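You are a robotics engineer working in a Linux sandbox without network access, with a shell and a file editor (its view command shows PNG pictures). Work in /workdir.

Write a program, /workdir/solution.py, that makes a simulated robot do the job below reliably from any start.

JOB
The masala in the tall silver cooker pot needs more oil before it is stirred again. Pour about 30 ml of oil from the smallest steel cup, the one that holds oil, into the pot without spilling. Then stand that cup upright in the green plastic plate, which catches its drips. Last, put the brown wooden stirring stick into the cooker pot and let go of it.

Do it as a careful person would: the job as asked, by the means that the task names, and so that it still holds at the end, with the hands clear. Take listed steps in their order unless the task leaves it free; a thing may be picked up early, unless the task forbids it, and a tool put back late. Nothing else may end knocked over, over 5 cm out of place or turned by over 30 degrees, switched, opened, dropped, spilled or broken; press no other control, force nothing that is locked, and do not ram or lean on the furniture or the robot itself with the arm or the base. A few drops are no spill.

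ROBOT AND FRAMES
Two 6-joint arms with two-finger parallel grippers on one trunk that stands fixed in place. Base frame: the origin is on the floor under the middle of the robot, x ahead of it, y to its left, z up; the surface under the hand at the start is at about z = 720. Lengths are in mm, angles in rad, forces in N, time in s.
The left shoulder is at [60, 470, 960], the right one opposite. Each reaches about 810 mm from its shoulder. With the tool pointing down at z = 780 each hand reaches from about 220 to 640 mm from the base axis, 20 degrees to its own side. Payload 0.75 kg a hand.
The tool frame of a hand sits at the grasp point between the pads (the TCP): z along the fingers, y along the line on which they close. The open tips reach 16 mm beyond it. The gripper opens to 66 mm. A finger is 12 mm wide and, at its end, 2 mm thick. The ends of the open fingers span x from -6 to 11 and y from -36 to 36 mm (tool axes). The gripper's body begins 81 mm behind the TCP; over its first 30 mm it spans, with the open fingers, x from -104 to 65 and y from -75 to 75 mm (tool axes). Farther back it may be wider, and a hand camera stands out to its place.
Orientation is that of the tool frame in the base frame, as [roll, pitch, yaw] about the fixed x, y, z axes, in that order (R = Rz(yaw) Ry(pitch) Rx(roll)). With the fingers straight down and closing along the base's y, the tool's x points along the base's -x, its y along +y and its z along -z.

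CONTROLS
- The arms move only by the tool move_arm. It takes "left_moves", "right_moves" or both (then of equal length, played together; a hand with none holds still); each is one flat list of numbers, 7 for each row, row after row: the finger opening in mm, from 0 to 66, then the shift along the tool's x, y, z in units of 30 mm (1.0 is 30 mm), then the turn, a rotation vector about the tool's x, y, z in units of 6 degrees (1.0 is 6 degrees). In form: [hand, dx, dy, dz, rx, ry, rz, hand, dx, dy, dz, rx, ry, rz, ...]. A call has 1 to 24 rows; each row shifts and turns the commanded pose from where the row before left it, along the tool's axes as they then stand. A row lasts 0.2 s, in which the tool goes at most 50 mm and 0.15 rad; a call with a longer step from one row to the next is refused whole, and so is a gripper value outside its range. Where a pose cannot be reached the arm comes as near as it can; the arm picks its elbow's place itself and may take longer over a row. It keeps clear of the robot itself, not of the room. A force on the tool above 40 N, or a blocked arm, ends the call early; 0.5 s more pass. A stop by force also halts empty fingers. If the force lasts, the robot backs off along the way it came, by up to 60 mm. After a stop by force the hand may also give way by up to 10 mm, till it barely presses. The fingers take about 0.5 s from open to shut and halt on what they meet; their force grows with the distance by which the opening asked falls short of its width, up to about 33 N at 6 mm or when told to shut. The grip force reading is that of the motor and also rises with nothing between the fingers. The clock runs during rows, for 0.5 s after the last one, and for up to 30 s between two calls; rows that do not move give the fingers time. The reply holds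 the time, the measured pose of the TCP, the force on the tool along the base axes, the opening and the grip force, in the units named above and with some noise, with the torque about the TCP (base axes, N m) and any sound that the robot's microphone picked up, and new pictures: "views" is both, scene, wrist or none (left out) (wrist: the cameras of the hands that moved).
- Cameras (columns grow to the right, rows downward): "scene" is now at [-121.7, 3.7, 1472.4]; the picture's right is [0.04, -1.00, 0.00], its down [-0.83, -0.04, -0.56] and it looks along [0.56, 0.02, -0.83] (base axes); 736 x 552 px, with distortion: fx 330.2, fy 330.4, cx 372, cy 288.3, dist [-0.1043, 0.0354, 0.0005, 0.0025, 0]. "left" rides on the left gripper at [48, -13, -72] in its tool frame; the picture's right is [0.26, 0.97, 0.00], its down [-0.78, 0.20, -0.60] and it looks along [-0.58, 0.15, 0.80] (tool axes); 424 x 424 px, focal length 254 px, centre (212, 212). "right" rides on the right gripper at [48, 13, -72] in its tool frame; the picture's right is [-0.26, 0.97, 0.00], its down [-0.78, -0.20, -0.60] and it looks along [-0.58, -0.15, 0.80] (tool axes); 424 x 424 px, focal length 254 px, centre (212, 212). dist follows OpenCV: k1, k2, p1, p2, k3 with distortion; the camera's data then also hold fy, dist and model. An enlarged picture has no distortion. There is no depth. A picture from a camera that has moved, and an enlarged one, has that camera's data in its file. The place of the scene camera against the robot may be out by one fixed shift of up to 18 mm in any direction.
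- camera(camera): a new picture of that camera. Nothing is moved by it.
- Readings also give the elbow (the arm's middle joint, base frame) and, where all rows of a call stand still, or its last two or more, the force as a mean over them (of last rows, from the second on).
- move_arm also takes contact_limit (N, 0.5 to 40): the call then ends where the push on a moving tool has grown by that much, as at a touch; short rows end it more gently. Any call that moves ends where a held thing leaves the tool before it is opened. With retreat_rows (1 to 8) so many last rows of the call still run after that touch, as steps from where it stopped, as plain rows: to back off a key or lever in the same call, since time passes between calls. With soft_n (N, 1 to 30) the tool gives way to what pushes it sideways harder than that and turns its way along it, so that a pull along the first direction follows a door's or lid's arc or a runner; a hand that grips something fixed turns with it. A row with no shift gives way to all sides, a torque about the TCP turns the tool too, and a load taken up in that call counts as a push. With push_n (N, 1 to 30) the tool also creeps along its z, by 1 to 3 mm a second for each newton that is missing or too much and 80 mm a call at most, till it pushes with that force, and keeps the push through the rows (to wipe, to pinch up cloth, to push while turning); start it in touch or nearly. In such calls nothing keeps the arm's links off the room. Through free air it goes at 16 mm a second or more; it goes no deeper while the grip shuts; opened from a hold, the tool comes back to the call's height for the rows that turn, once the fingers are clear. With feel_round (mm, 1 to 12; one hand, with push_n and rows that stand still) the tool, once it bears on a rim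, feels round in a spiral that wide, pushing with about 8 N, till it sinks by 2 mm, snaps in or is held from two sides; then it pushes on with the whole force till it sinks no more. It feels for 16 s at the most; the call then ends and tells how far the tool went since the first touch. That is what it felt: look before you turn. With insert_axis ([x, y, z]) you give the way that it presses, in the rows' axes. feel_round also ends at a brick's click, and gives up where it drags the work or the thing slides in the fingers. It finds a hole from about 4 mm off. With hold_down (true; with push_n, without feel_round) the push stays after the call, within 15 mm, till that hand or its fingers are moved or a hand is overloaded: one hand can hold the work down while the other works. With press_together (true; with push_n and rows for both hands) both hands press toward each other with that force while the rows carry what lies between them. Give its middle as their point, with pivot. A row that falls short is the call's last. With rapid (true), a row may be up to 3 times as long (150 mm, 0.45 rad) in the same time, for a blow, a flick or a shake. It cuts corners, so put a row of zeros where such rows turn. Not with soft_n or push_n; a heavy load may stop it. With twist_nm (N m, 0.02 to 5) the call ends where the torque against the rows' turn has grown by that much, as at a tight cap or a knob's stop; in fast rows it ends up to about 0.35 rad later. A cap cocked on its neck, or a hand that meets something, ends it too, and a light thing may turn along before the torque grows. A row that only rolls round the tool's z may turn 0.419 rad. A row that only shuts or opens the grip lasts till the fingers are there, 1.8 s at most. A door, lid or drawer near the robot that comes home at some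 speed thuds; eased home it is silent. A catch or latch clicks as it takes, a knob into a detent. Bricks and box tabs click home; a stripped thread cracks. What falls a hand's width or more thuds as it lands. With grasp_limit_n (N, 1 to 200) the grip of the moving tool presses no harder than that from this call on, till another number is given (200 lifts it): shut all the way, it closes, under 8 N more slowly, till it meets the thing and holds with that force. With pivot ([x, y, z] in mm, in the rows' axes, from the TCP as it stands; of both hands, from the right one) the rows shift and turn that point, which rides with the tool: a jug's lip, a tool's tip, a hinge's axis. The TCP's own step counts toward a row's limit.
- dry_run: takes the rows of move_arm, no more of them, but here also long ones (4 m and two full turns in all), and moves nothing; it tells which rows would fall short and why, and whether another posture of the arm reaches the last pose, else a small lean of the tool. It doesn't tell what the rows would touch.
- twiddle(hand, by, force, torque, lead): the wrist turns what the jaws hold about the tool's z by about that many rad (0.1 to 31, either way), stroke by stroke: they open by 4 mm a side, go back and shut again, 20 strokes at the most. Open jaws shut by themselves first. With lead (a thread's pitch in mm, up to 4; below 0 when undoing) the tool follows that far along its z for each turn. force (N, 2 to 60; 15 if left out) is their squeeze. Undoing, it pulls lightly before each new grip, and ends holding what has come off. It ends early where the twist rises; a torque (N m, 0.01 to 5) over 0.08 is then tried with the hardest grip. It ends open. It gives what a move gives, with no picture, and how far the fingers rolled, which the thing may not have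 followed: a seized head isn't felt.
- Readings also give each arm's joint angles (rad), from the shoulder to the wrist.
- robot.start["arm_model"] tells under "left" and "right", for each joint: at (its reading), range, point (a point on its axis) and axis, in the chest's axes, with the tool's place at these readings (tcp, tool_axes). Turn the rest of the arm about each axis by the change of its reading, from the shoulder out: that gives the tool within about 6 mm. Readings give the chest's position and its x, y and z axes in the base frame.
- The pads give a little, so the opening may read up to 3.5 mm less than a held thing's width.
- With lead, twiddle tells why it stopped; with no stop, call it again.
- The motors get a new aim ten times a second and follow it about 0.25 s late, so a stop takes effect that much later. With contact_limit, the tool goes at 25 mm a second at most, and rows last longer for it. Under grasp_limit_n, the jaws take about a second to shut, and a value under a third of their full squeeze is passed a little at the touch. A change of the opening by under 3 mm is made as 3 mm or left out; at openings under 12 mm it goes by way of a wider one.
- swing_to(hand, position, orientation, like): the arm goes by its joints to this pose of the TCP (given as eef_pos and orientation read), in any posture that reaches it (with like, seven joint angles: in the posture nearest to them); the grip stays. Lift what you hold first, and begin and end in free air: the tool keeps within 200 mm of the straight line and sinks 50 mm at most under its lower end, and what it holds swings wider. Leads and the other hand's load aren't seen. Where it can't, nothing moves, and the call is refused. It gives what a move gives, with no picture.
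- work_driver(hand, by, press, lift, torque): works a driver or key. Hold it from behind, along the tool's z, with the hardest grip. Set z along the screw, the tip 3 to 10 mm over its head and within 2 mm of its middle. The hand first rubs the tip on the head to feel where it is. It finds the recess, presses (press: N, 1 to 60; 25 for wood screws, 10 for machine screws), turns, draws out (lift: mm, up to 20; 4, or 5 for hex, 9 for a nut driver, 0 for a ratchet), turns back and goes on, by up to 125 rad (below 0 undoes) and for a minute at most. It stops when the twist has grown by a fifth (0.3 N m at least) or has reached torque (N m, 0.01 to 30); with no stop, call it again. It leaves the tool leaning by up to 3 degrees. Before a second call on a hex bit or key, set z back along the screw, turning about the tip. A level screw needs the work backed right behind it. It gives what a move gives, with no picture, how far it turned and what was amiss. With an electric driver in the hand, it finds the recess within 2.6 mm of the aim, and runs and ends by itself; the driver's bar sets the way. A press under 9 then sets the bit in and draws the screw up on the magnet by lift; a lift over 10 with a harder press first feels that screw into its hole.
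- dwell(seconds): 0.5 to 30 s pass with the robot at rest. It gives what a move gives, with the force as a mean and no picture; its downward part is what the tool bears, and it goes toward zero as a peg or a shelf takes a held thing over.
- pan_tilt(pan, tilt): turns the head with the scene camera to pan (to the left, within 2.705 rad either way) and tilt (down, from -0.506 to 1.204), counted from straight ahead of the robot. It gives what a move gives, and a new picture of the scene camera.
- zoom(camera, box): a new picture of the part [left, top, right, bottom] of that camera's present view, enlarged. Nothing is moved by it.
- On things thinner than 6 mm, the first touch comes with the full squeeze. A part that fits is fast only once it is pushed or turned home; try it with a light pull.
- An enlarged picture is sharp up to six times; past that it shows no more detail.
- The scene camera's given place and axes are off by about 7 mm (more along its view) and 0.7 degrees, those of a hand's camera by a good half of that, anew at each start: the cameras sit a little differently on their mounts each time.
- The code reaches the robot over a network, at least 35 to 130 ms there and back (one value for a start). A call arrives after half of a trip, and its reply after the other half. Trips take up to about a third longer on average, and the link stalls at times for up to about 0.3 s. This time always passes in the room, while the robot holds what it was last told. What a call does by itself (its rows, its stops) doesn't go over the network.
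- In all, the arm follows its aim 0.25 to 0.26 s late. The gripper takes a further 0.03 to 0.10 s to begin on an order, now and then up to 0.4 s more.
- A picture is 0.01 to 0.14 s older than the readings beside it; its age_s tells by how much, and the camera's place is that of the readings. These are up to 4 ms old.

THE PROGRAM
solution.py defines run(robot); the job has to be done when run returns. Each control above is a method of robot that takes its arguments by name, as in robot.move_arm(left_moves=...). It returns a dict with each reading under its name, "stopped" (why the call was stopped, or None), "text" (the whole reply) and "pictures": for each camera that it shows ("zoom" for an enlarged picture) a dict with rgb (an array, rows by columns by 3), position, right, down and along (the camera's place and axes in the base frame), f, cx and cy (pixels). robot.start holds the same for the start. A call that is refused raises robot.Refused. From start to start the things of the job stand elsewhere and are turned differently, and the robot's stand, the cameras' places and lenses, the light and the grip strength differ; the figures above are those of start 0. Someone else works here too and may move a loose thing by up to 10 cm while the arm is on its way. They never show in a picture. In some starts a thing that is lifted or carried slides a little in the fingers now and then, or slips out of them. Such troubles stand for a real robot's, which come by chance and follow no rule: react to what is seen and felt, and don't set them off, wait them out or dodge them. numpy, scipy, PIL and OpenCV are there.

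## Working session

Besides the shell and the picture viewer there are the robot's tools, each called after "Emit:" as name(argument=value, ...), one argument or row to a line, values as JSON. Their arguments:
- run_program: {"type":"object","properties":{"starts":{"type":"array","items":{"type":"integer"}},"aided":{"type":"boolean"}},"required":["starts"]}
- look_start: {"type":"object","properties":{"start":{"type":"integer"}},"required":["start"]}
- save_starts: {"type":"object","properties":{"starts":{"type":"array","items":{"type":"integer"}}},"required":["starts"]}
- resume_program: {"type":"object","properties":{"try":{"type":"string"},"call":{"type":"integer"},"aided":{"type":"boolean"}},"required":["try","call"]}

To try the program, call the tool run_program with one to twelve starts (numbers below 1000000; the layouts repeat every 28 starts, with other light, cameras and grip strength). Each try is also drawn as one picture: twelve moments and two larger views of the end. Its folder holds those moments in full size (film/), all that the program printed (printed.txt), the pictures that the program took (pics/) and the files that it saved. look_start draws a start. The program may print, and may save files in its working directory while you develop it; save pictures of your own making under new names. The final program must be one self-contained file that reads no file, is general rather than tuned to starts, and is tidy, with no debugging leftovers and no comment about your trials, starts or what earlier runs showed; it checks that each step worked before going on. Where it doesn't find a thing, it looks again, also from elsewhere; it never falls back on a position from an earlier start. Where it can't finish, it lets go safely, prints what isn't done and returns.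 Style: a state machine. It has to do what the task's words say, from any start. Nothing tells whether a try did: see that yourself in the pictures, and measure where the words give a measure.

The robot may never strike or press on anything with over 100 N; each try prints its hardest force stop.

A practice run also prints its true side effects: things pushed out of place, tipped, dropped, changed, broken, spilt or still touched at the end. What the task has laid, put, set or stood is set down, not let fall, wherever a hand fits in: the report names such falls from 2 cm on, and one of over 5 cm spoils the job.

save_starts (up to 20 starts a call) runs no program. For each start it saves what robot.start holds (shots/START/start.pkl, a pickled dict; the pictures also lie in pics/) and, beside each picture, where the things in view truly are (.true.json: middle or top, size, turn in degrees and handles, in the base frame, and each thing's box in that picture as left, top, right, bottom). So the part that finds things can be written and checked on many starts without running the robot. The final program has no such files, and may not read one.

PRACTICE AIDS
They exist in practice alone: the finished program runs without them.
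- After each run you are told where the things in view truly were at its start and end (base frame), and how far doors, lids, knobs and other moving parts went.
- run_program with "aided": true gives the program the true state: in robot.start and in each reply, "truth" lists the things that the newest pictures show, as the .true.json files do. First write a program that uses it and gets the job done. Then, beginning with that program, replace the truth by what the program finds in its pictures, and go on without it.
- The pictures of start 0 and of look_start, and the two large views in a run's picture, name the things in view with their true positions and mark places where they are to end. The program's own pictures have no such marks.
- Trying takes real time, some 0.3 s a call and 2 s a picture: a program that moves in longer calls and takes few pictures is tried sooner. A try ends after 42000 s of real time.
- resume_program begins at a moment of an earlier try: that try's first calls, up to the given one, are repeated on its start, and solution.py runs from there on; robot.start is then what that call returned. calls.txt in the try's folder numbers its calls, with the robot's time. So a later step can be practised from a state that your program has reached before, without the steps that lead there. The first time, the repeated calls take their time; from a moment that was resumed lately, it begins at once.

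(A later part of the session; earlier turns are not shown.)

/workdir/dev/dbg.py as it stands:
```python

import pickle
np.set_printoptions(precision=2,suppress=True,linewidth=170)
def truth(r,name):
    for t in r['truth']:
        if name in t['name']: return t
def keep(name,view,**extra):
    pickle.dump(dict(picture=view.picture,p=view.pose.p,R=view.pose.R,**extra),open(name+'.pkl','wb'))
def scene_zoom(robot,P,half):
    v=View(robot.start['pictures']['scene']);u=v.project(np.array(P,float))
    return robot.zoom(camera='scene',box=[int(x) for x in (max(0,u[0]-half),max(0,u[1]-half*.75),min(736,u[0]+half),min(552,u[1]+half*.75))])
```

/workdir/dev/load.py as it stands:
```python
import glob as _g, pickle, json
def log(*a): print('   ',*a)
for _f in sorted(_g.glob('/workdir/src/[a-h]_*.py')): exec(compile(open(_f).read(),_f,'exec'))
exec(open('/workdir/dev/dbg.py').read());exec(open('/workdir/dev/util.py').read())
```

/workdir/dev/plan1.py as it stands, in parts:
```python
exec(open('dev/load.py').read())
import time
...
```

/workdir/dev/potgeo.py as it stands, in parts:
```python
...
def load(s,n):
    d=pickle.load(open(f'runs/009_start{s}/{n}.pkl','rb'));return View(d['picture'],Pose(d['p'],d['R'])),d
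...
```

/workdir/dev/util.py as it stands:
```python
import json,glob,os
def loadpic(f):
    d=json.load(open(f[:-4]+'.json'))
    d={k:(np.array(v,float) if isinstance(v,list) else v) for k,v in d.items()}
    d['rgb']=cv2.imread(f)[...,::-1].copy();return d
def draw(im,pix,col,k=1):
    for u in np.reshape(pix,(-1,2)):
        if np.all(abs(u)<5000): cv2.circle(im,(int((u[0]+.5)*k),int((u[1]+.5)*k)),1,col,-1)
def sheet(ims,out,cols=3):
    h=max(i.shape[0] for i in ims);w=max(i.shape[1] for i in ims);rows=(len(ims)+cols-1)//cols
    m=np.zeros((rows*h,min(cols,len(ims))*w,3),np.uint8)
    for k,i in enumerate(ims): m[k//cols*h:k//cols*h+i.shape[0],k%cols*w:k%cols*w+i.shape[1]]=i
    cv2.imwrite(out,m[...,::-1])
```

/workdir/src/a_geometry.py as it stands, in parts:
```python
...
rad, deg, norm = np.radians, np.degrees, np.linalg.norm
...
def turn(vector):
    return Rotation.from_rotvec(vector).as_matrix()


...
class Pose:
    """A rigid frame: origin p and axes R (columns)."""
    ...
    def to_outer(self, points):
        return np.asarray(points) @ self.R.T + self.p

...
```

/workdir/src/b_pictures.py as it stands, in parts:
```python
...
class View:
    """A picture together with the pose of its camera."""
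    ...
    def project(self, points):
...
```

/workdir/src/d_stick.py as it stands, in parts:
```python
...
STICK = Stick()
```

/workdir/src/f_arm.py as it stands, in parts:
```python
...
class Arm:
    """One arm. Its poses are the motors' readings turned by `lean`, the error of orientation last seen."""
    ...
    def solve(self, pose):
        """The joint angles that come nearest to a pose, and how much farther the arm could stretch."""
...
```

```bash
cd /workdir; cat > dev/showfit.py <<'EOF'
import sys
exec(open('dev/load.py').read())
ims=[]
for f in sys.argv[2:]:
    d=pickle.load(open(f,'rb'));v=View(d['picture'],Pose(d['p'],d['R']));st=Pose(d['sp'],d['sR'])
    im=v.rgb.astype(np.uint8).copy();draw(im,v.project(st.to_outer(STICK.outline)),(0,255,0));cv2.putText(im,f[5:],(4,14),0,.45,(255,0,0));ims.append(im)
sheet(ims,sys.argv[1],4)
EOF
ls runs/011_start*/*.pkl | tr '\n' ' '; python3 dev/showfit.py dev/a.png $(ls runs/011_start4/lying*.pkl) $(ls runs/011_start4/held*.pkl | head -4) $(ls runs/010_start0/lying*.pkl | tail -1) $(ls runs/010_start0/held*.pkl | sed -n '1p;3p;6p') $(ls runs/011_start22/lying*.pkl | tail -2) $(ls runs/011_start22/held*.pkl | head -2)
```

```text
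runs/011_start20/held0158.2.pkl runs/011_start20/held0202.8.pkl runs/011_start20/held0206.8.pkl runs/011_start20/held0212.9.pkl runs/011_start20/held0215.7.pkl runs/011_start20/held0221.3.pkl runs/011_start20/held0224.4.pkl runs/011_start20/held0226.1.pkl runs/011_start20/lying0144.8.pkl runs/011_start20/lying0148.2.pkl runs/011_start20/lying0149.8.pkl runs/011_start20/lying0156.0.pkl runs/011_start20/lying0188.1.pkl runs/011_start20/lying0191.1.pkl runs/011_start20/lying0193.4.pkl runs/011_start20/lying0200.6.pkl runs/011_start20/lying0299.4.pkl runs/011_start20/moves.pkl runs/011_start22/held0239.0.pkl runs/011_start22/held0243.2.pkl runs/011_start22/lying0162.9.pkl runs/011_start22/lying0165.9.pkl runs/011_start22/lying0188.4.pkl runs/011_start22/lying0191.9.pkl runs/011_start22/lying0194.8.pkl runs/011_start22/lying0201.2.pkl runs/011_start22/lying0224.2.pkl runs/011_start22/lying0227.2.pkl runs/011_start22/lying0230.1.pkl runs/011_start22/lying0236.7.pkl runs/011_start22/moves.pkl runs/011_start4/held0177.8.pkl runs/011_start4/held0182.0.pkl runs/011_start4/held0217.1.pkl runs/011_start4/held0220.5.pkl runs/011_start4/held0228.3.pkl runs/011_start4/held0232.2.pkl runs/011_start4/held0235.5.pkl runs/011_start4/lying0143.1.pkl runs/011_start4/lying0145.9.pkl runs/011_start4/lying0163.1.pkl runs/011_start4/lying0166.1.pkl runs/011_start4/lying0168.3.pkl runs/011_start4/lying0175.5.pkl runs/011_start4/moves.pkl 
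```

View /workdir/dev/a.png

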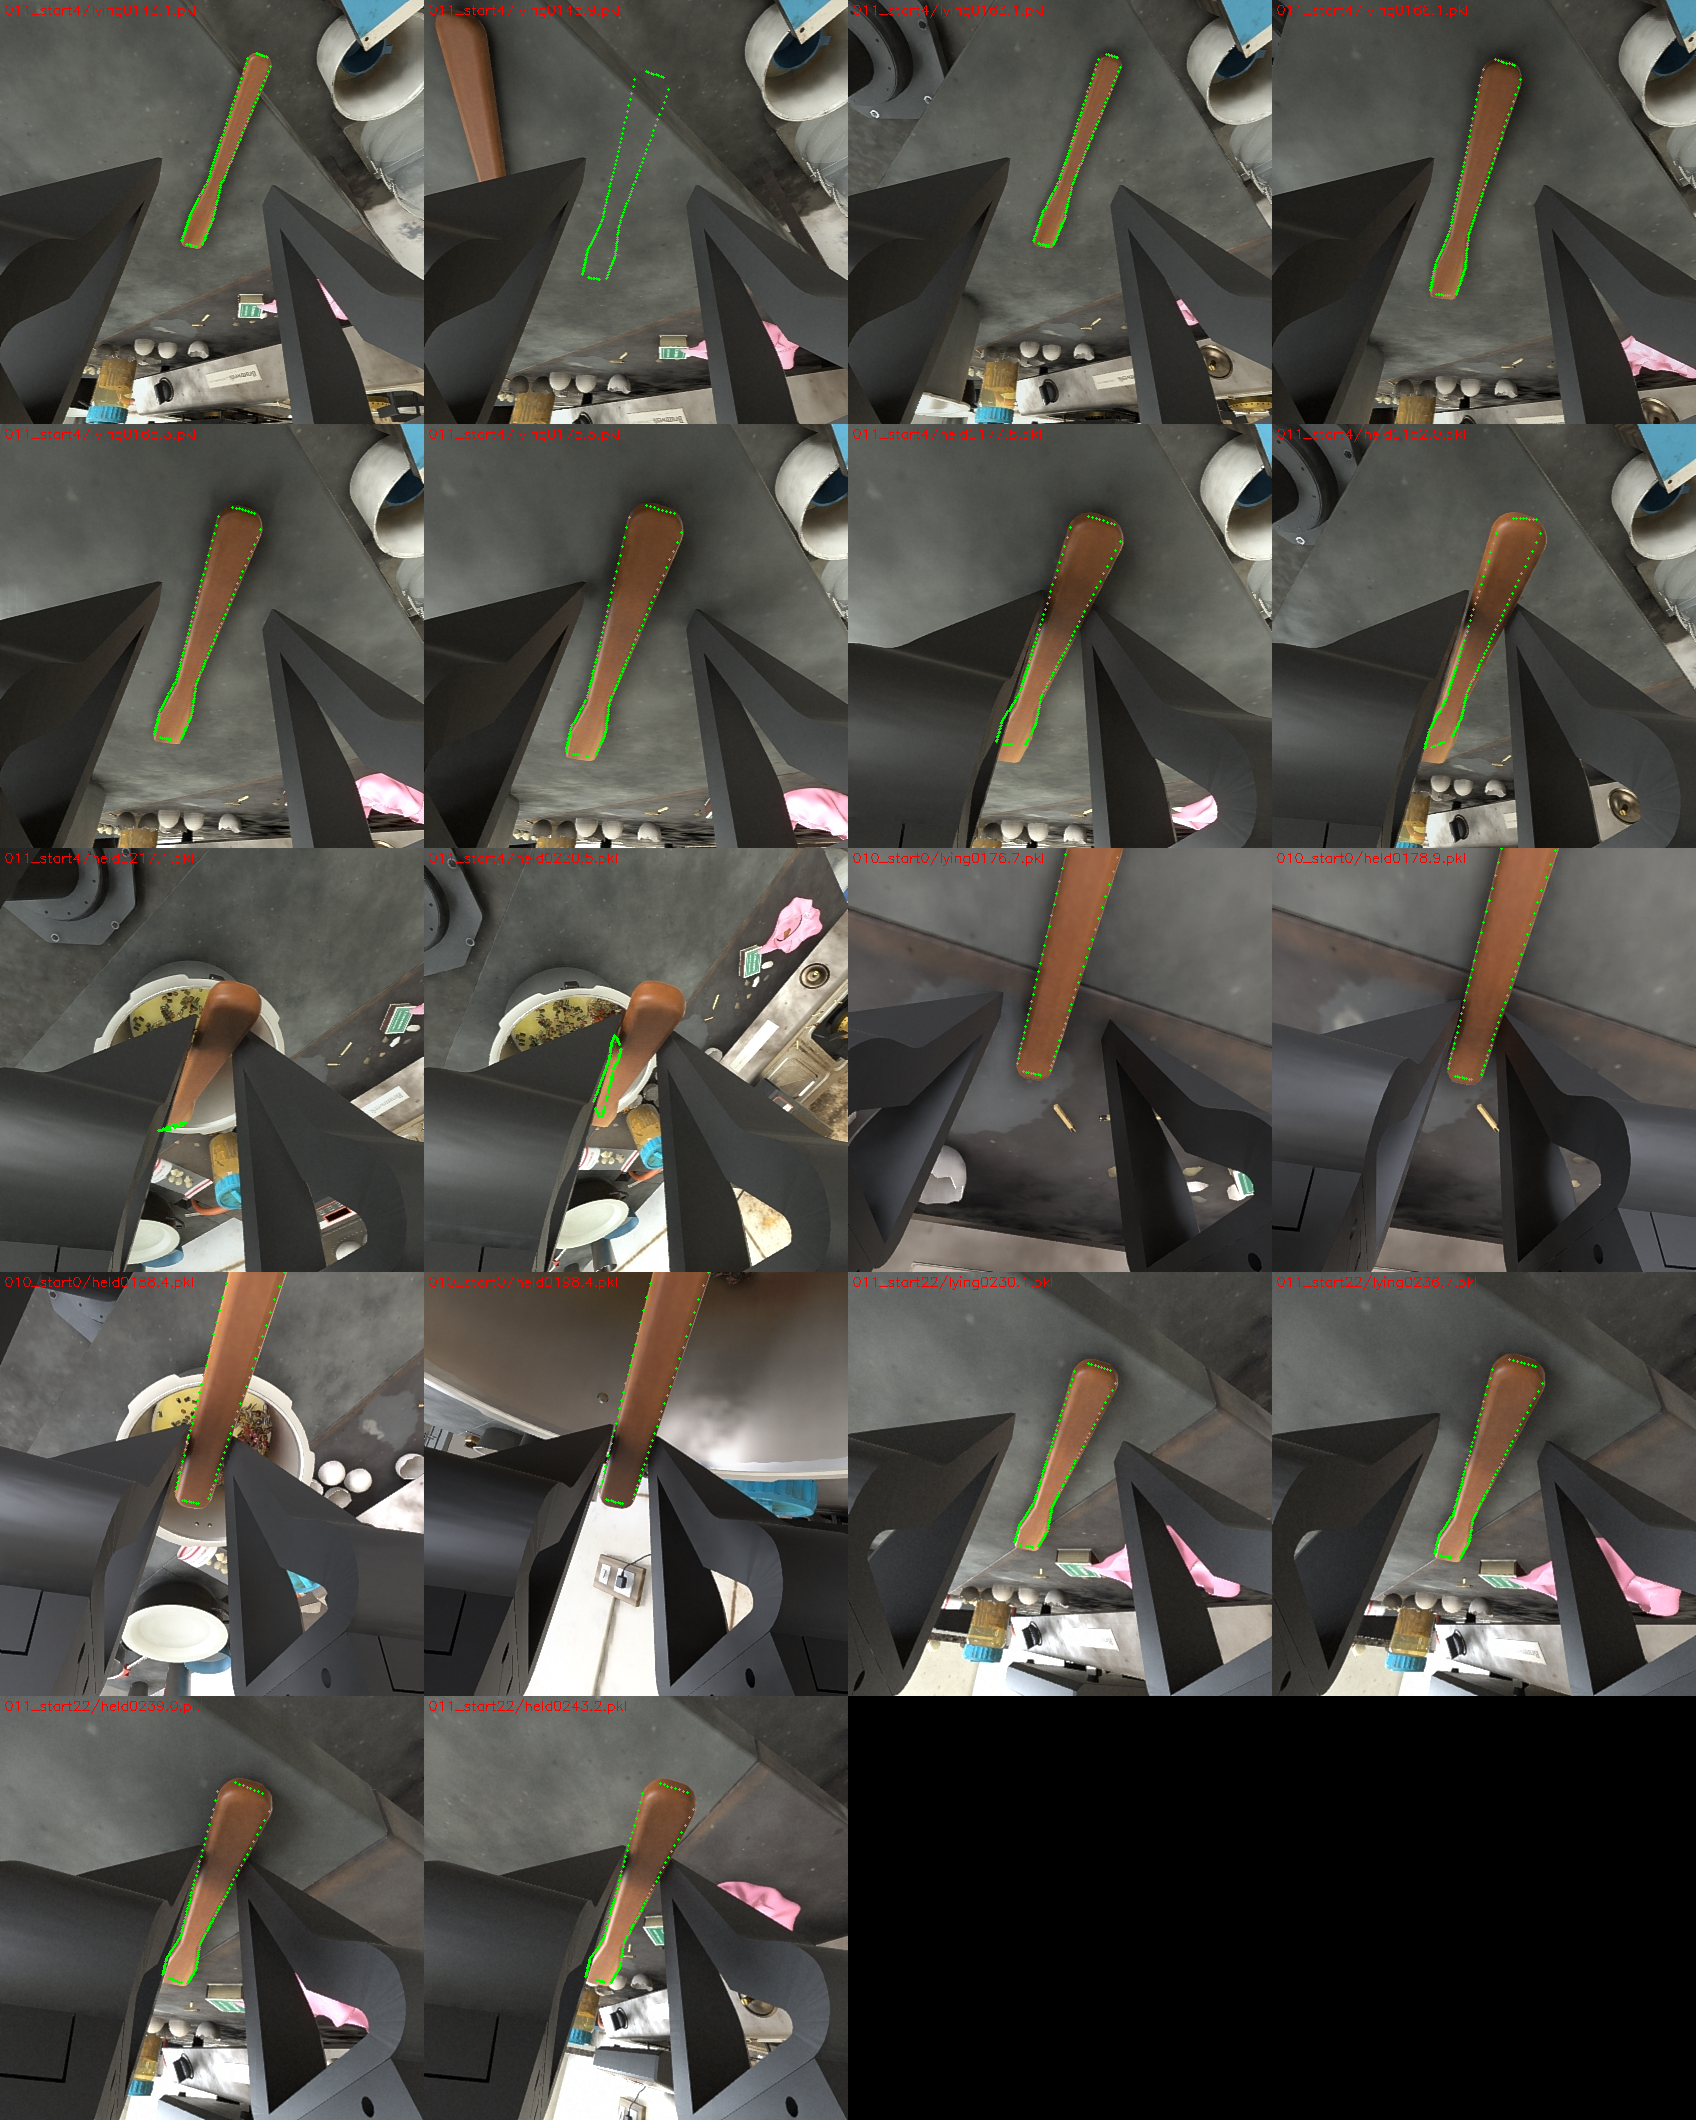

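```bash
cd /workdir; sed -n '/== TAKE_STICK/,$p' runs/011_start4/printed.txt | grep -v -E "recognise|locate cooker|STOPPED" | cut -c1-200 | sed -n 17,34p; echo; sed -n '/== TAKE_STICK/,$p' runs/011_start22/printed.txt | grep -v -E "recognise|locate cooker|STOPPED" | cut -c1-200 | sed -n 17,36p
cat > dev/fric.py <<'EOF'
exec(open('dev/load.py').read())
import sys
def mk(side):
    a=Arm.__new__(Arm);a.sign=1 if side=='right' else -1;a.shoulder=np.array([60.,-470*a.sign,960]);a.lean=np.eye(3);return a
def rd(r,s): return Pose(r[s+'_eef_pos'],Rotation.from_euler('xyz',r[s+'_orientation']).as_matrix())
d=pickle.load(open(sys.argv[1],'rb'));side=sys.argv[2];A=mk(side)
cmd=rd(d['start'],side);qprev=A.solve(cmd)[0];n=0
for e in d['log']:
    if e['side']!=side: continue
    for row in e['rows']: cmd=cmd@Pose(row[1:4]*30,turn(rad(6)*row[4:]))
    m=rd(e['r'],side);q=A.solve(m)[0]
    n+=1
    if int(sys.argv[3])<=n<=int(sys.argv[4]): print(n,len(e['rows']),'off',np.round(cmd.p-m.p,1),'joint off',np.round(deg(A.solve(cmd)[0]-q),2),'moved',np.round(deg(q-qprev),1),'F',e['r'][side+'_force'],'STOP' if e['r']['stopped'] else '')
    qprev=q
EOF
python3 dev/fric.py runs/011_start22/moves.pkl right 1 42
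```

```text
touch [373.3 530.6 738.2] 0.00 [-5.9, -2.0, 2.2]
lying stick [368.8 531.  721. ] 123.40 pitch -2.91 0.99 TRUE [397.0, 469.0, 724.0] yaw 120.0 tilt 0 z [720.0, 729.0]
touched; miss [ 3.3  4.1 -3.4] [374.2 530.3 738.3] grip (68, np.float64(0.20943951023931956), np.float64(0.0), 0)
closed 16.30
held stick 0.66 [65.8  1.3  4.7] pitch in hand -12.08 world [409.8 475.9 720.3] 0.28 16.30 TRUE [400.0, 471.0, 726.0] yaw 118.0 tilt 0 z [720.0, 731.0]
held stick 0.69 [65.3  3.2  3.2] pitch in hand -12.34 world [398.1 488.1 815.2] 0.76 16.30 TRUE [387.0, 486.0, 818.0] yaw 119.0 tilt 2 z [811.0, 826.0]
===== PLACE_STICK 184.00
PLACE_STICK: the pot is not under the hand
===== RECOVER 187.80
===== SURVEY 191.00
===== PLACE_STICK 191.00
PLACE_STICK: the pot is not under the hand
===== RECOVER 195.10
===== SURVEY 198.30
===== PLACE_STICK 198.30
PLACE_STICK: the pot is not under the hand
===== RECOVER 202.40
===== SURVEY 205.70

lying stick [511.1 585.2 715.2] 97.59 pitch 2.55 1.00 TRUE [534.0, 524.0, 724.0] yaw 105.0 tilt 0 z [720.0, 729.0]
touched; miss [-1.5 -3.2 -7.7] [507.6 587.4 737.1] grip (68, np.float64(0.3141592653589793), np.float64(0.0), 0)
TAKE_STICK: the fingers are not round the stick's handle
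===== RECOVER 201.20
===== SURVEY 203.60
===== TAKE_STICK 209.40
locate stirring stick [504.5 507.4 724.5] TRUE [534.0, 524.0, 724.0] yaw 105.0 tilt 0 z [720.0, 729.0]
plan take the stick ease 0.89 cost 0.04
lying stick [507.  600.  716.2] 99.28 pitch 4.70 1.00 TRUE [534.0, 524.0, 724.0] yaw 105.0 tilt 0 z [720.0, 729.0]
lying stick [507.4 588.1 713. ] 98.13 pitch 3.13 1.00 TRUE [534.0, 524.0, 724.0] yaw 105.0 tilt 0 z [720.0, 729.0]
lying stick [510.4 585.4 713.9] 97.65 pitch 2.53 1.00 TRUE [534.0, 524.0, 724.0] yaw 105.0 tilt 0 z [720.0, 729.0]
touch [510.9 586.6 735.1] 9.60 [-14.5, -5.9, 7.6]
touch [511.7 587.  734.8] 0.30 [-3.8, -1.4, 2.5]
lying stick [511.  585.4 715.5] 97.72 pitch 2.72 1.00 TRUE [534.0, 524.0, 724.0] yaw 105.0 tilt 0 z [720.0, 729.0]
touched; miss [-1.3 -0.9 -5.1] [509.8 587.7 734.9] grip (68, np.float64(0.3141592653589793), np.float64(0.0), 0)
closed 16.30
held stick 0.91 [67.4 -0.6  2. ] pitch in hand -21.86 world [519.3 520.3 714.9] 3.94 16.30 TRUE [534.0, 524.0, 725.0] yaw 105.0 tilt 0 z [720.0, 729.0]
held stick 0.80 [68.7 -0.1  4.1] pitch in hand -21.25 world [510.2 539.8 799.6] 2.67 16.30 TRUE [524.0, 543.0, 812.0] yaw 104.0 tilt 2 z [805.0, 818.0]
===== PLACE_STICK 245.20
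PLACE_STICK: the pot is not under the hand
1 14 off [-2.   1.1  3.4] joint off [ 1.12 -1.1   0.27 -1.1  -0.33  1.14] moved [-63.3 -48.3  58.2   1.2  -9.5 -63.3] F [11.4, 0.8, 7.9] 
2 1 off [-1.4  1.7  4. ] joint off [ 1.35 -0.99  0.05 -1.21 -0.24  1.25] moved [-0.2 -0.1  0.2  0.1 -0.1 -0.1] F [9.6, 0.3, 5.1] 
3 20 off [-0.3  0.3 -7.3] joint off [ 0.51  0.69  0.14 -1.27 -0.89  1.43] moved [ 27.6  26.7   5.9  44.  -58.3 107.5] F [2.0, -0.4, 5.8] 
4 4 off [-0.4 -3.1 -9. ] joint off [ 0.05  0.78  0.38 -0.71 -0.9   0.27] moved [  0.4   5.8   3.   10.3  -5.1 -10.4] F [1.1, -0.7, 5.9] 
5 8 off [ 3.3 -2.8 -4.4] joint off [-0.1   0.6  -0.39 -0.89 -0.9   0.66] moved [ -2.6  12.6  -1.   16.2  -2.1 -20.5] F [-10.3, -5.2, 6.2] 
6 1 off [ 1.9 -1.  -2.5] joint off [ 0.21  0.28 -0.27 -1.04 -0.97  0.66] moved [ 0.   0.  -0.6 -0.4 -0.1  1.1] F [-9.6, -5.4, 3.0] 
7 4 off [ 2.3 -0.8 -5.2] joint off [ 0.06  0.83 -0.6  -0.66 -0.65  0.16] moved [ 0.7  4.2 -0.8  8.8 -1.2 -9.3] F [-10.1, -6.7, 6.5] 
8 1 off [ 0.4 -0.5 -4.1] joint off [ 0.12  0.54 -0.34 -0.86 -0.46  0.57] moved [ 0.1  0.7 -0.3  0.5 -0.  -0.6] F [-10.8, -5.9, 5.7] 
9 1 off [-0.8 -2.2 -3.2] joint off [-0.04  0.21  0.05 -0.97 -0.35  0.77] moved [ 0.2  0.  -0.1 -0.1  0.1  0.2] F [-2.1, -2.0, 3.3] 
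10 1 off [ 0.2 -3.6 -1.3] joint off [-0.23 -0.11  0.32 -0.33 -0.44 -0.17] moved [ 0.  -0.   0.1 -0.8  0.2  1.1] F [-0.2, 0.9, -1.4] 
11 1 off [ 0.2 -3.8  0.4] joint off [-0.15 -0.46  0.6   0.11 -0.74 -0.57] moved [-0.3  0.  -0.   0.2  0.2 -0.5] F [4.6, 2.7, -2.9] 
12 1 off [ 0.7 -2.3  3.1] joint off [-0.04 -0.74  0.38 -0.63 -0.62  0.07] moved [-0.  -0.1  0.5  1.2 -0.4 -1.1] F [10.6, 2.5, -5.0] 
13 1 off [ 5.1 -0.6  8.5] joint off [-0.1  -1.06 -0.19 -0.72 -0.55  0.2 ] moved [ 0.   0.1 -0.2 -1.2  0.2  1. ] F [-1.8, -0.7, -4.8] 
14 1 off [ 6.8  1.4 12.3] joint off [ 0.11 -1.43 -0.35 -0.5  -0.79  0.16] moved [ 0.  -0.  -0.1  0.2  0.1 -0.1] F [-0.2, -1.2, -7.9] 
15 1 off [ 6.9  1.1 13. ] joint off [ 0.1  -1.54 -0.34 -0.66 -0.85  0.17] moved [ 0.2 -0.3 -0.2  0.4 -0.2 -0. ] F [-0.3, -1.8, -8.9] 
16 1 off [ 8.4 -0.9 13.2] joint off [-0.21 -1.54 -0.27 -0.26 -0.83 -0.1 ] moved [ 0.  -0.  -0.3 -0.6  0.   0.2] F [-1.3, -0.7, -9.1] 
17 5 off [ 2.7 -2.  -5.9] joint off [ 0.07  0.77 -0.36  0.24 -1.15 -0.55] moved [ 1.1  3.9 -3.9  5.4 -0.9 -4.5] F [-9.7, -5.9, 7.9] 
18 4 off [ 0.6 -3.6 -6.6] joint off [-0.19  0.74 -0.27 -1.01 -0.55  0.57] moved [ 0.8  2.3  0.1  1.9 -1.1 -1.5] F [-4.8, -3.6, 5.5] 
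19 1 off [-1.3 -4.9 -6.8] joint off [-0.41  0.65 -0.15 -2.29 -0.04  1.66] moved [0.  0.  0.  0.  0.1 0. ] F [1.4, 1.1, 3.8] 
20 1 off [ 0.4 -4.9 -5. ] joint off [-0.47  0.49  0.02 -0.7  -0.14  0.18] moved [-0.2  0.1 -0.1 -2.8  0.6  2.5] F [-2.0, 1.0, 3.5] 
21 1 off [ 0.3 -6.5 -4.8] joint off [-0.57  0.31  0.07 -1.75 -0.28  1.15] moved [ 0.   0.   0.1  2.6  0.  -2.4] F [3.3, 2.4, 3.4] 
22 1 off [ 1.6 -5.3 -2.8] joint off [-0.5   0.17  0.06 -0.88 -0.36  0.32] moved [-0.2 -0.   0.1 -2.  -0.1  1.8] F [0.0, 1.9, 0.0] 
23 3 off [ 4.  -3.2 -1.5] joint off [-0.37  0.29 -0.57 -1.47 -0.37  0.8 ] moved [-0.3  0.1 -0.8 -0.5  0.1  0.7] F [-10.5, -4.4, 3.3] 
24 1 off [ 2.6 -1.6 -2.9] joint off [-0.08  0.45 -0.41 -0.43 -0.57 -0.04] moved [ 0.1 -0.1 -0.6 -1.4  0.1  1.1] F [-9.3, -5.0, 3.9] 
25 1 off [ 1.3 -1.9 -4.6] joint off [-0.05  0.58 -0.12  0.55 -0.62 -0.97] moved [ 0.3  0.  -0.1  0.1 -0.1  0.1] F [-7.0, -4.7, 6.9] 
26 1 off [-0.7 -4.4 -7.3] joint off [-0.18  0.65  0.18 -0.15 -0.66 -0.17] moved [ 0.2  0.1 -0.   1.7 -0.  -1.7] F [-0.7, -2.3, 6.1] 
27 1 off [-1.7 -6.5 -8.2] joint off [-0.3   0.56  0.32 -1.26 -0.72  0.84] moved [-0.   0.1  0.2  0.4  0.  -0.2] F [1.0, 0.0, 4.7] 
28 1 off [-1.7 -6.8 -7.5] joint off [-0.35  0.46  0.29 -1.84 -0.64  1.41] moved [-0.1  0.   0.2 -0.5 -0.1  0.5] F [1.5, 1.4, 4.3] 
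29 1 off [ 1.7 -5.3 -3.7] joint off [-0.44  0.3  -0.08 -1.32 -0.45  0.83] moved [-0.2  0.1  0.  -2.  -0.1  1.8] F [-3.5, -0.3, 2.6] 
30 1 off [ 1.9 -2.1 -0.7] joint off [-0.17  0.05 -0.1  -0.36 -0.39 -0.  ] moved [-0.1  0.  -0.   0.1  0.  -0.1] F [-3.3, -1.4, 2.7] 
31 1 off [ 2.2 -1.6  1.4] joint off [-0.18 -0.2  -0.07 -0.41 -0.27 -0.09] moved [ 0.3  0.  -0.   1.  -0.1 -0.7] F [1.5, -0.2, -1.0] 
32 1 off [ 2.6 -1.6  3.2] joint off [-0.18 -0.45 -0.03 -0.58 -0.3   0.06] moved [-0.  -0.  -0.   0.1  0.2 -0.2] F [-0.2, 0.9, -2.0] 
33 1 off [ 3.1 -1.5  5.1] joint off [-0.16 -0.73  0.03 -0.66 -0.4   0.24] moved [-0.   0.  -0.  -0.1  0.1 -0. ] F [1.0, 1.5, -3.9] 
34 1 off [ 4.1 -1.3  7.4] joint off [-0.15 -1.    0.11 -0.23 -0.53 -0.06] moved [ 0.  -0.  -0.  -0.5  0.   0.5] F [4.2, 2.7, -7.3] 
35 4 off [ 1.3 -1.3 -4.9] joint off [ 0.14  0.57 -0.14  0.72 -0.97 -1.01] moved [ 0.9  3.6 -4.2  2.2 -0.4 -1.3] F [-8.8, -6.7, 7.6] 
36 3 off [ 0.2 -3.6 -6.2] joint off [-0.09  0.58 -0.05 -0.43 -0.78 -0.23] moved [ 0.8  1.5 -0.   2.7 -0.9 -2.1] F [-5.8, -4.9, 6.4] 
37 1 off [-0.5 -5.4 -6.7] joint off [-0.26  0.52  0.07 -1.22 -0.64  0.53] moved [-0.   0.   0.  -0.4  0.   0.1] F [-1.0, -1.7, 5.2] 
38 1 off [ 0.1 -6.3 -6. ] joint off [-0.44  0.44  0.18 -0.84 -0.5   0.16] moved [ 0.   0.   0.  -1.2  0.   1.1] F [-4.4, -1.9, 5.2] 
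39 1 off [ 0.7 -4.3 -4. ] joint off [-0.39  0.36  0.16  0.28 -0.21 -0.64] moved [-0.6  0.1 -0.2 -1.1  0.2  0.5] F [-5.1, -0.6, 6.0] 
40 1 off [-1.9 -2.2 -3.9] joint off [-0.03  0.26  0.37  0.45 -0.25 -0.7 ] moved [ 0.  -0.1  0.1  1.5  0.1 -1. ] F [-1.3, -1.2, 4.2] 
41 1 off [-1.8 -4.  -3.5] joint off [-0.23  0.1   0.39 -0.71 -0.17  0.17] moved [ 0.6  0.1  0.2  1.3 -0.1 -0.9] F [3.6, 1.5, 2.2] 
42 1 off [-0.2 -4.9 -2.2] joint off [-0.37 -0.04  0.16 -1.84 -0.26  1.15] moved [-0.1 -0.   0.2 -0.1  0.2 -0.1] F [5.4, 3.0, -0.4] 
```

```bash
cd /workdir && ls && cat build.sh && wc -l src/* && cat src/a_geometry.py src/b_pictures.py
```

```text
__pycache__
build.sh
dev
pics
runs
shots
solution.py
src
start0
#!/bin/bash
cd /workdir
if [ "$1" = final ]; then cat src/[a-i]_*.py | grep -v '#DBG$' > solution.py; else cat src/[a-i]_*.py src/z_debug.py > solution.py; fi
python3 -m py_compile solution.py && wc -l solution.py
  107 src/a_geometry.py
   89 src/b_pictures.py
  124 src/c_round.py
  108 src/d_stick.py
   67 src/e_oil.py
  260 src/f_arm.py
   57 src/g_scene.py
  130 src/h_plans.py
  474 src/i_job.py
   36 src/z_debug.py
 1452 total
"""Pour a measure of oil into the cooker pot, stand the cup in the plate, and put the stick into the pot.

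The right arm handles the cup and the left arm the stick. Things are found with the scene camera and
approached with the hand cameras; the oil is gauged by its level in the cup. Units are mm, rad and ml.
"""

from collections import Counter
from enum import Enum, auto
from itertools import product

import cv2
import numpy as np
from scipy.ndimage import gaussian_filter, map_coordinates
from scipy.optimize import brentq, least_squares
from scipy.spatial.transform import Rotation

rad, deg, norm = np.radians, np.degrees, np.linalg.norm
UP = np.array([0.0, 0.0, 1.0])
TABLE = 720.0


# ------------------------------------------------------------------ geometry

def turn(vector):
    return Rotation.from_rotvec(vector).as_matrix()


def turn_vector(matrix):
    return Rotation.from_matrix(matrix).as_rotvec()


def about_x(angle):
    c, s = np.cos(angle), np.sin(angle)
    return np.array([[1, 0, 0], [0, c, -s], [0, s, c]])


def about_y(angle):
    c, s = np.cos(angle), np.sin(angle)
    return np.array([[c, 0, s], [0, 1, 0], [-s, 0, c]])


def about_z(angle):
    c, s = np.cos(angle), np.sin(angle)
    return np.array([[c, -s, 0], [s, c, 0], [0, 0, 1]])


def unit(vector):
    return vector / norm(vector, axis=-1, keepdims=True)


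def level(azimuth):
    """The horizontal unit vector of an azimuth."""
    return np.array([np.cos(azimuth), np.sin(azimuth), 0.0])


def azimuth_of(vector):
    return np.arctan2(vector[1], vector[0])


def angle_between(a, b):
    return np.arctan2(norm(np.cross(a, b)), a @ b)


def shortest_turn(a, b):
    """The smallest rotation that takes direction a to direction b."""
    axis = np.cross(a, b)
    return turn(axis / (norm(axis) + 1e-12) * angle_between(a, b))


def aim(heading, dip, roll=0.0):
    """Tool axes with the fingers toward heading and dip below the horizon; roll pi puts the camera on top."""
    return about_z(heading) @ about_y(np.pi / 2 + dip) @ about_z(roll)


class Pose:
    """A rigid frame: origin p and axes R (columns)."""

    def __init__(self, p, R=np.eye(3)):
        self.p, self.R = np.array(p, float), np.array(R, float)

    def __matmul__(self, other):
        return Pose(self.p + self.R @ other.p, self.R @ other.R)

    def inverse(self):
        return Pose(-self.R.T @ self.p, self.R.T)

    def to_outer(self, points):
        return np.asarray(points) @ self.R.T + self.p

    def to_inner(self, points):
        return (np.asarray(points) - self.p) @ self.R

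    def shifted(self, vector):
        return Pose(self.p + vector, self.R)

    def toward(self, other, share):
        swing = turn_vector(self.R.T @ other.R)
        return Pose(self.p + share * (other.p - self.p), self.R @ turn(share * swing))

    def gap(self, other):
        return norm(other.p - self.p), norm(turn_vector(self.R.T @ other.R))

    @property
    def axis(self):
        return self.R[:, 2]


# ------------------------------------------------------------------ pictures

def camera_pose(picture):
    axes = np.stack([picture["right"], picture["down"], picture["along"]], 1)
    return Pose(picture["position"], Rotation.from_matrix(axes).as_matrix())


class View:
    """A picture together with the pose of its camera."""

    def __init__(self, picture, pose=None):
        self.picture = picture
        self.pose = pose or camera_pose(picture)
        self.rgb = np.asarray(picture["rgb"], np.float32)
        self.size = np.array(self.rgb.shape[1::-1])
        self.focal = np.array([picture["f"], picture.get("fy", picture["f"])])
        self.centre = np.array([picture["cx"], picture["cy"]]) - 0.5
        self.dist = picture.get("dist")
        self.channels = {}

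    def project(self, points):
        local = self.pose.to_inner(points)
        flat = np.clip(local[..., :2] / np.maximum(local[..., 2:], 1e-3), -3, 3)
        if self.dist is not None:
            k1, k2, p1, p2, k3 = self.dist
            x, y = flat[..., 0], flat[..., 1]
            r2 = x * x + y * y
            gain = 1 + r2 * (k1 + r2 * (k2 + r2 * k3))
            flat = np.stack([x * gain + 2 * p1 * x * y + p2 * (r2 + 2 * x * x),
                             y * gain + 2 * p2 * x * y + p1 * (r2 + 2 * y * y)], -1)
        return flat * self.focal + self.centre

    def rays(self, pixels):
        flat = (np.asarray(pixels, float) - self.centre) / self.focal
        if self.dist is not None:
            flat = cv2.undistortPoints(flat.reshape(-1, 1, 2), np.eye(3), np.array(self.dist)).reshape(flat.shape)
        return np.concatenate([flat, np.ones_like(flat[..., :1])], -1) @ self.pose.R.T

    def on_plane(self, pixels, point, normal=UP):
        rays = self.rays(pixels)
        return self.pose.p + rays * (((point - self.pose.p) @ normal) / (rays @ normal))[..., None]

    def at_height(self, point, height):
        """Where the line of sight through a point meets a level."""
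        return self.pose.p + (point - self.pose.p) * (height - self.pose.p[2]) / (point[2] - self.pose.p[2])

    def shows(self, pixels, border=3):
        return np.all((pixels >= border) & (pixels <= self.size - 1 - border), -1)

    def channel(self, name):
        """One smoothed measure of the picture, scaled so that a clear edge is a step of some tenths."""
        if name not in self.channels:
            red, green, blue = np.moveaxis(gaussian_filter(self.rgb, (0.9, 0.9, 0)), -1, 0)
            grey = (red + green + blue) / 3
            self.channels[name] = {
                "light": lambda: np.log(grey + 25),
                "dark": lambda: -np.log(grey + 25),
                "yellow": lambda: ((red + green) / 2 - blue) / 100,
                "green": lambda: (green - (red + blue) / 2) / 100,
                "olive": lambda: 2 * (green - red) / (grey + 15),
                "red": lambda: (red - green) / 60,
                "brown": lambda: np.clip(10 * np.minimum(red - 1.12 * green, green - 0.92 * blue) / (grey + 20), 0, 1),
            }[name]()
        return self.channels[name]

    def sample(self, name, pixels):
        return map_coordinates(self.channel(name), [pixels[..., 1], pixels[..., 0]], order=1, mode="nearest")

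    def edges(self, name, pixels, normals, reach, least=0.015):
        """Along each normal, the steepest fall of a channel within reach: its pixel, and whether there is one."""
        steps = np.arange(-reach - 0.5, reach + 0.6, 0.5)
        values = self.sample(name, pixels[:, None] + normals[:, None] * steps[:, None])
        fall = values[:, :-2] - values[:, 2:]
        best = np.argmax(fall, 1)
        inner = np.clip(best, 1, fall.shape[1] - 2)
        before, peak, after = (fall[np.arange(len(fall)), inner + k] for k in (-1, 0, 1))
        offset = steps[inner + 1] + 0.25 * np.clip((after - before) / (2 * peak - before - after + 1e-9), -1, 1)
        found = pixels + normals * offset[:, None]
        return found, (best == inner) & (peak > least) & self.shows(found)

    def top_view(self, image, middle, span, cell):
        """The image laid onto the level plane through middle, with the plane's point for each cell."""
        steps = np.arange(-span, span + cell / 2, cell)
        points = middle + np.stack([*np.meshgrid(steps, steps), np.zeros((len(steps),) * 2)], -1)
        pixels = self.project(points).astype(np.float32)
        flat = cv2.remap(image.astype(np.float32), pixels, None, cv2.INTER_LINEAR, borderMode=cv2.BORDER_REPLICATE)
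        return flat, points, self.shows(pixels, 1)
```

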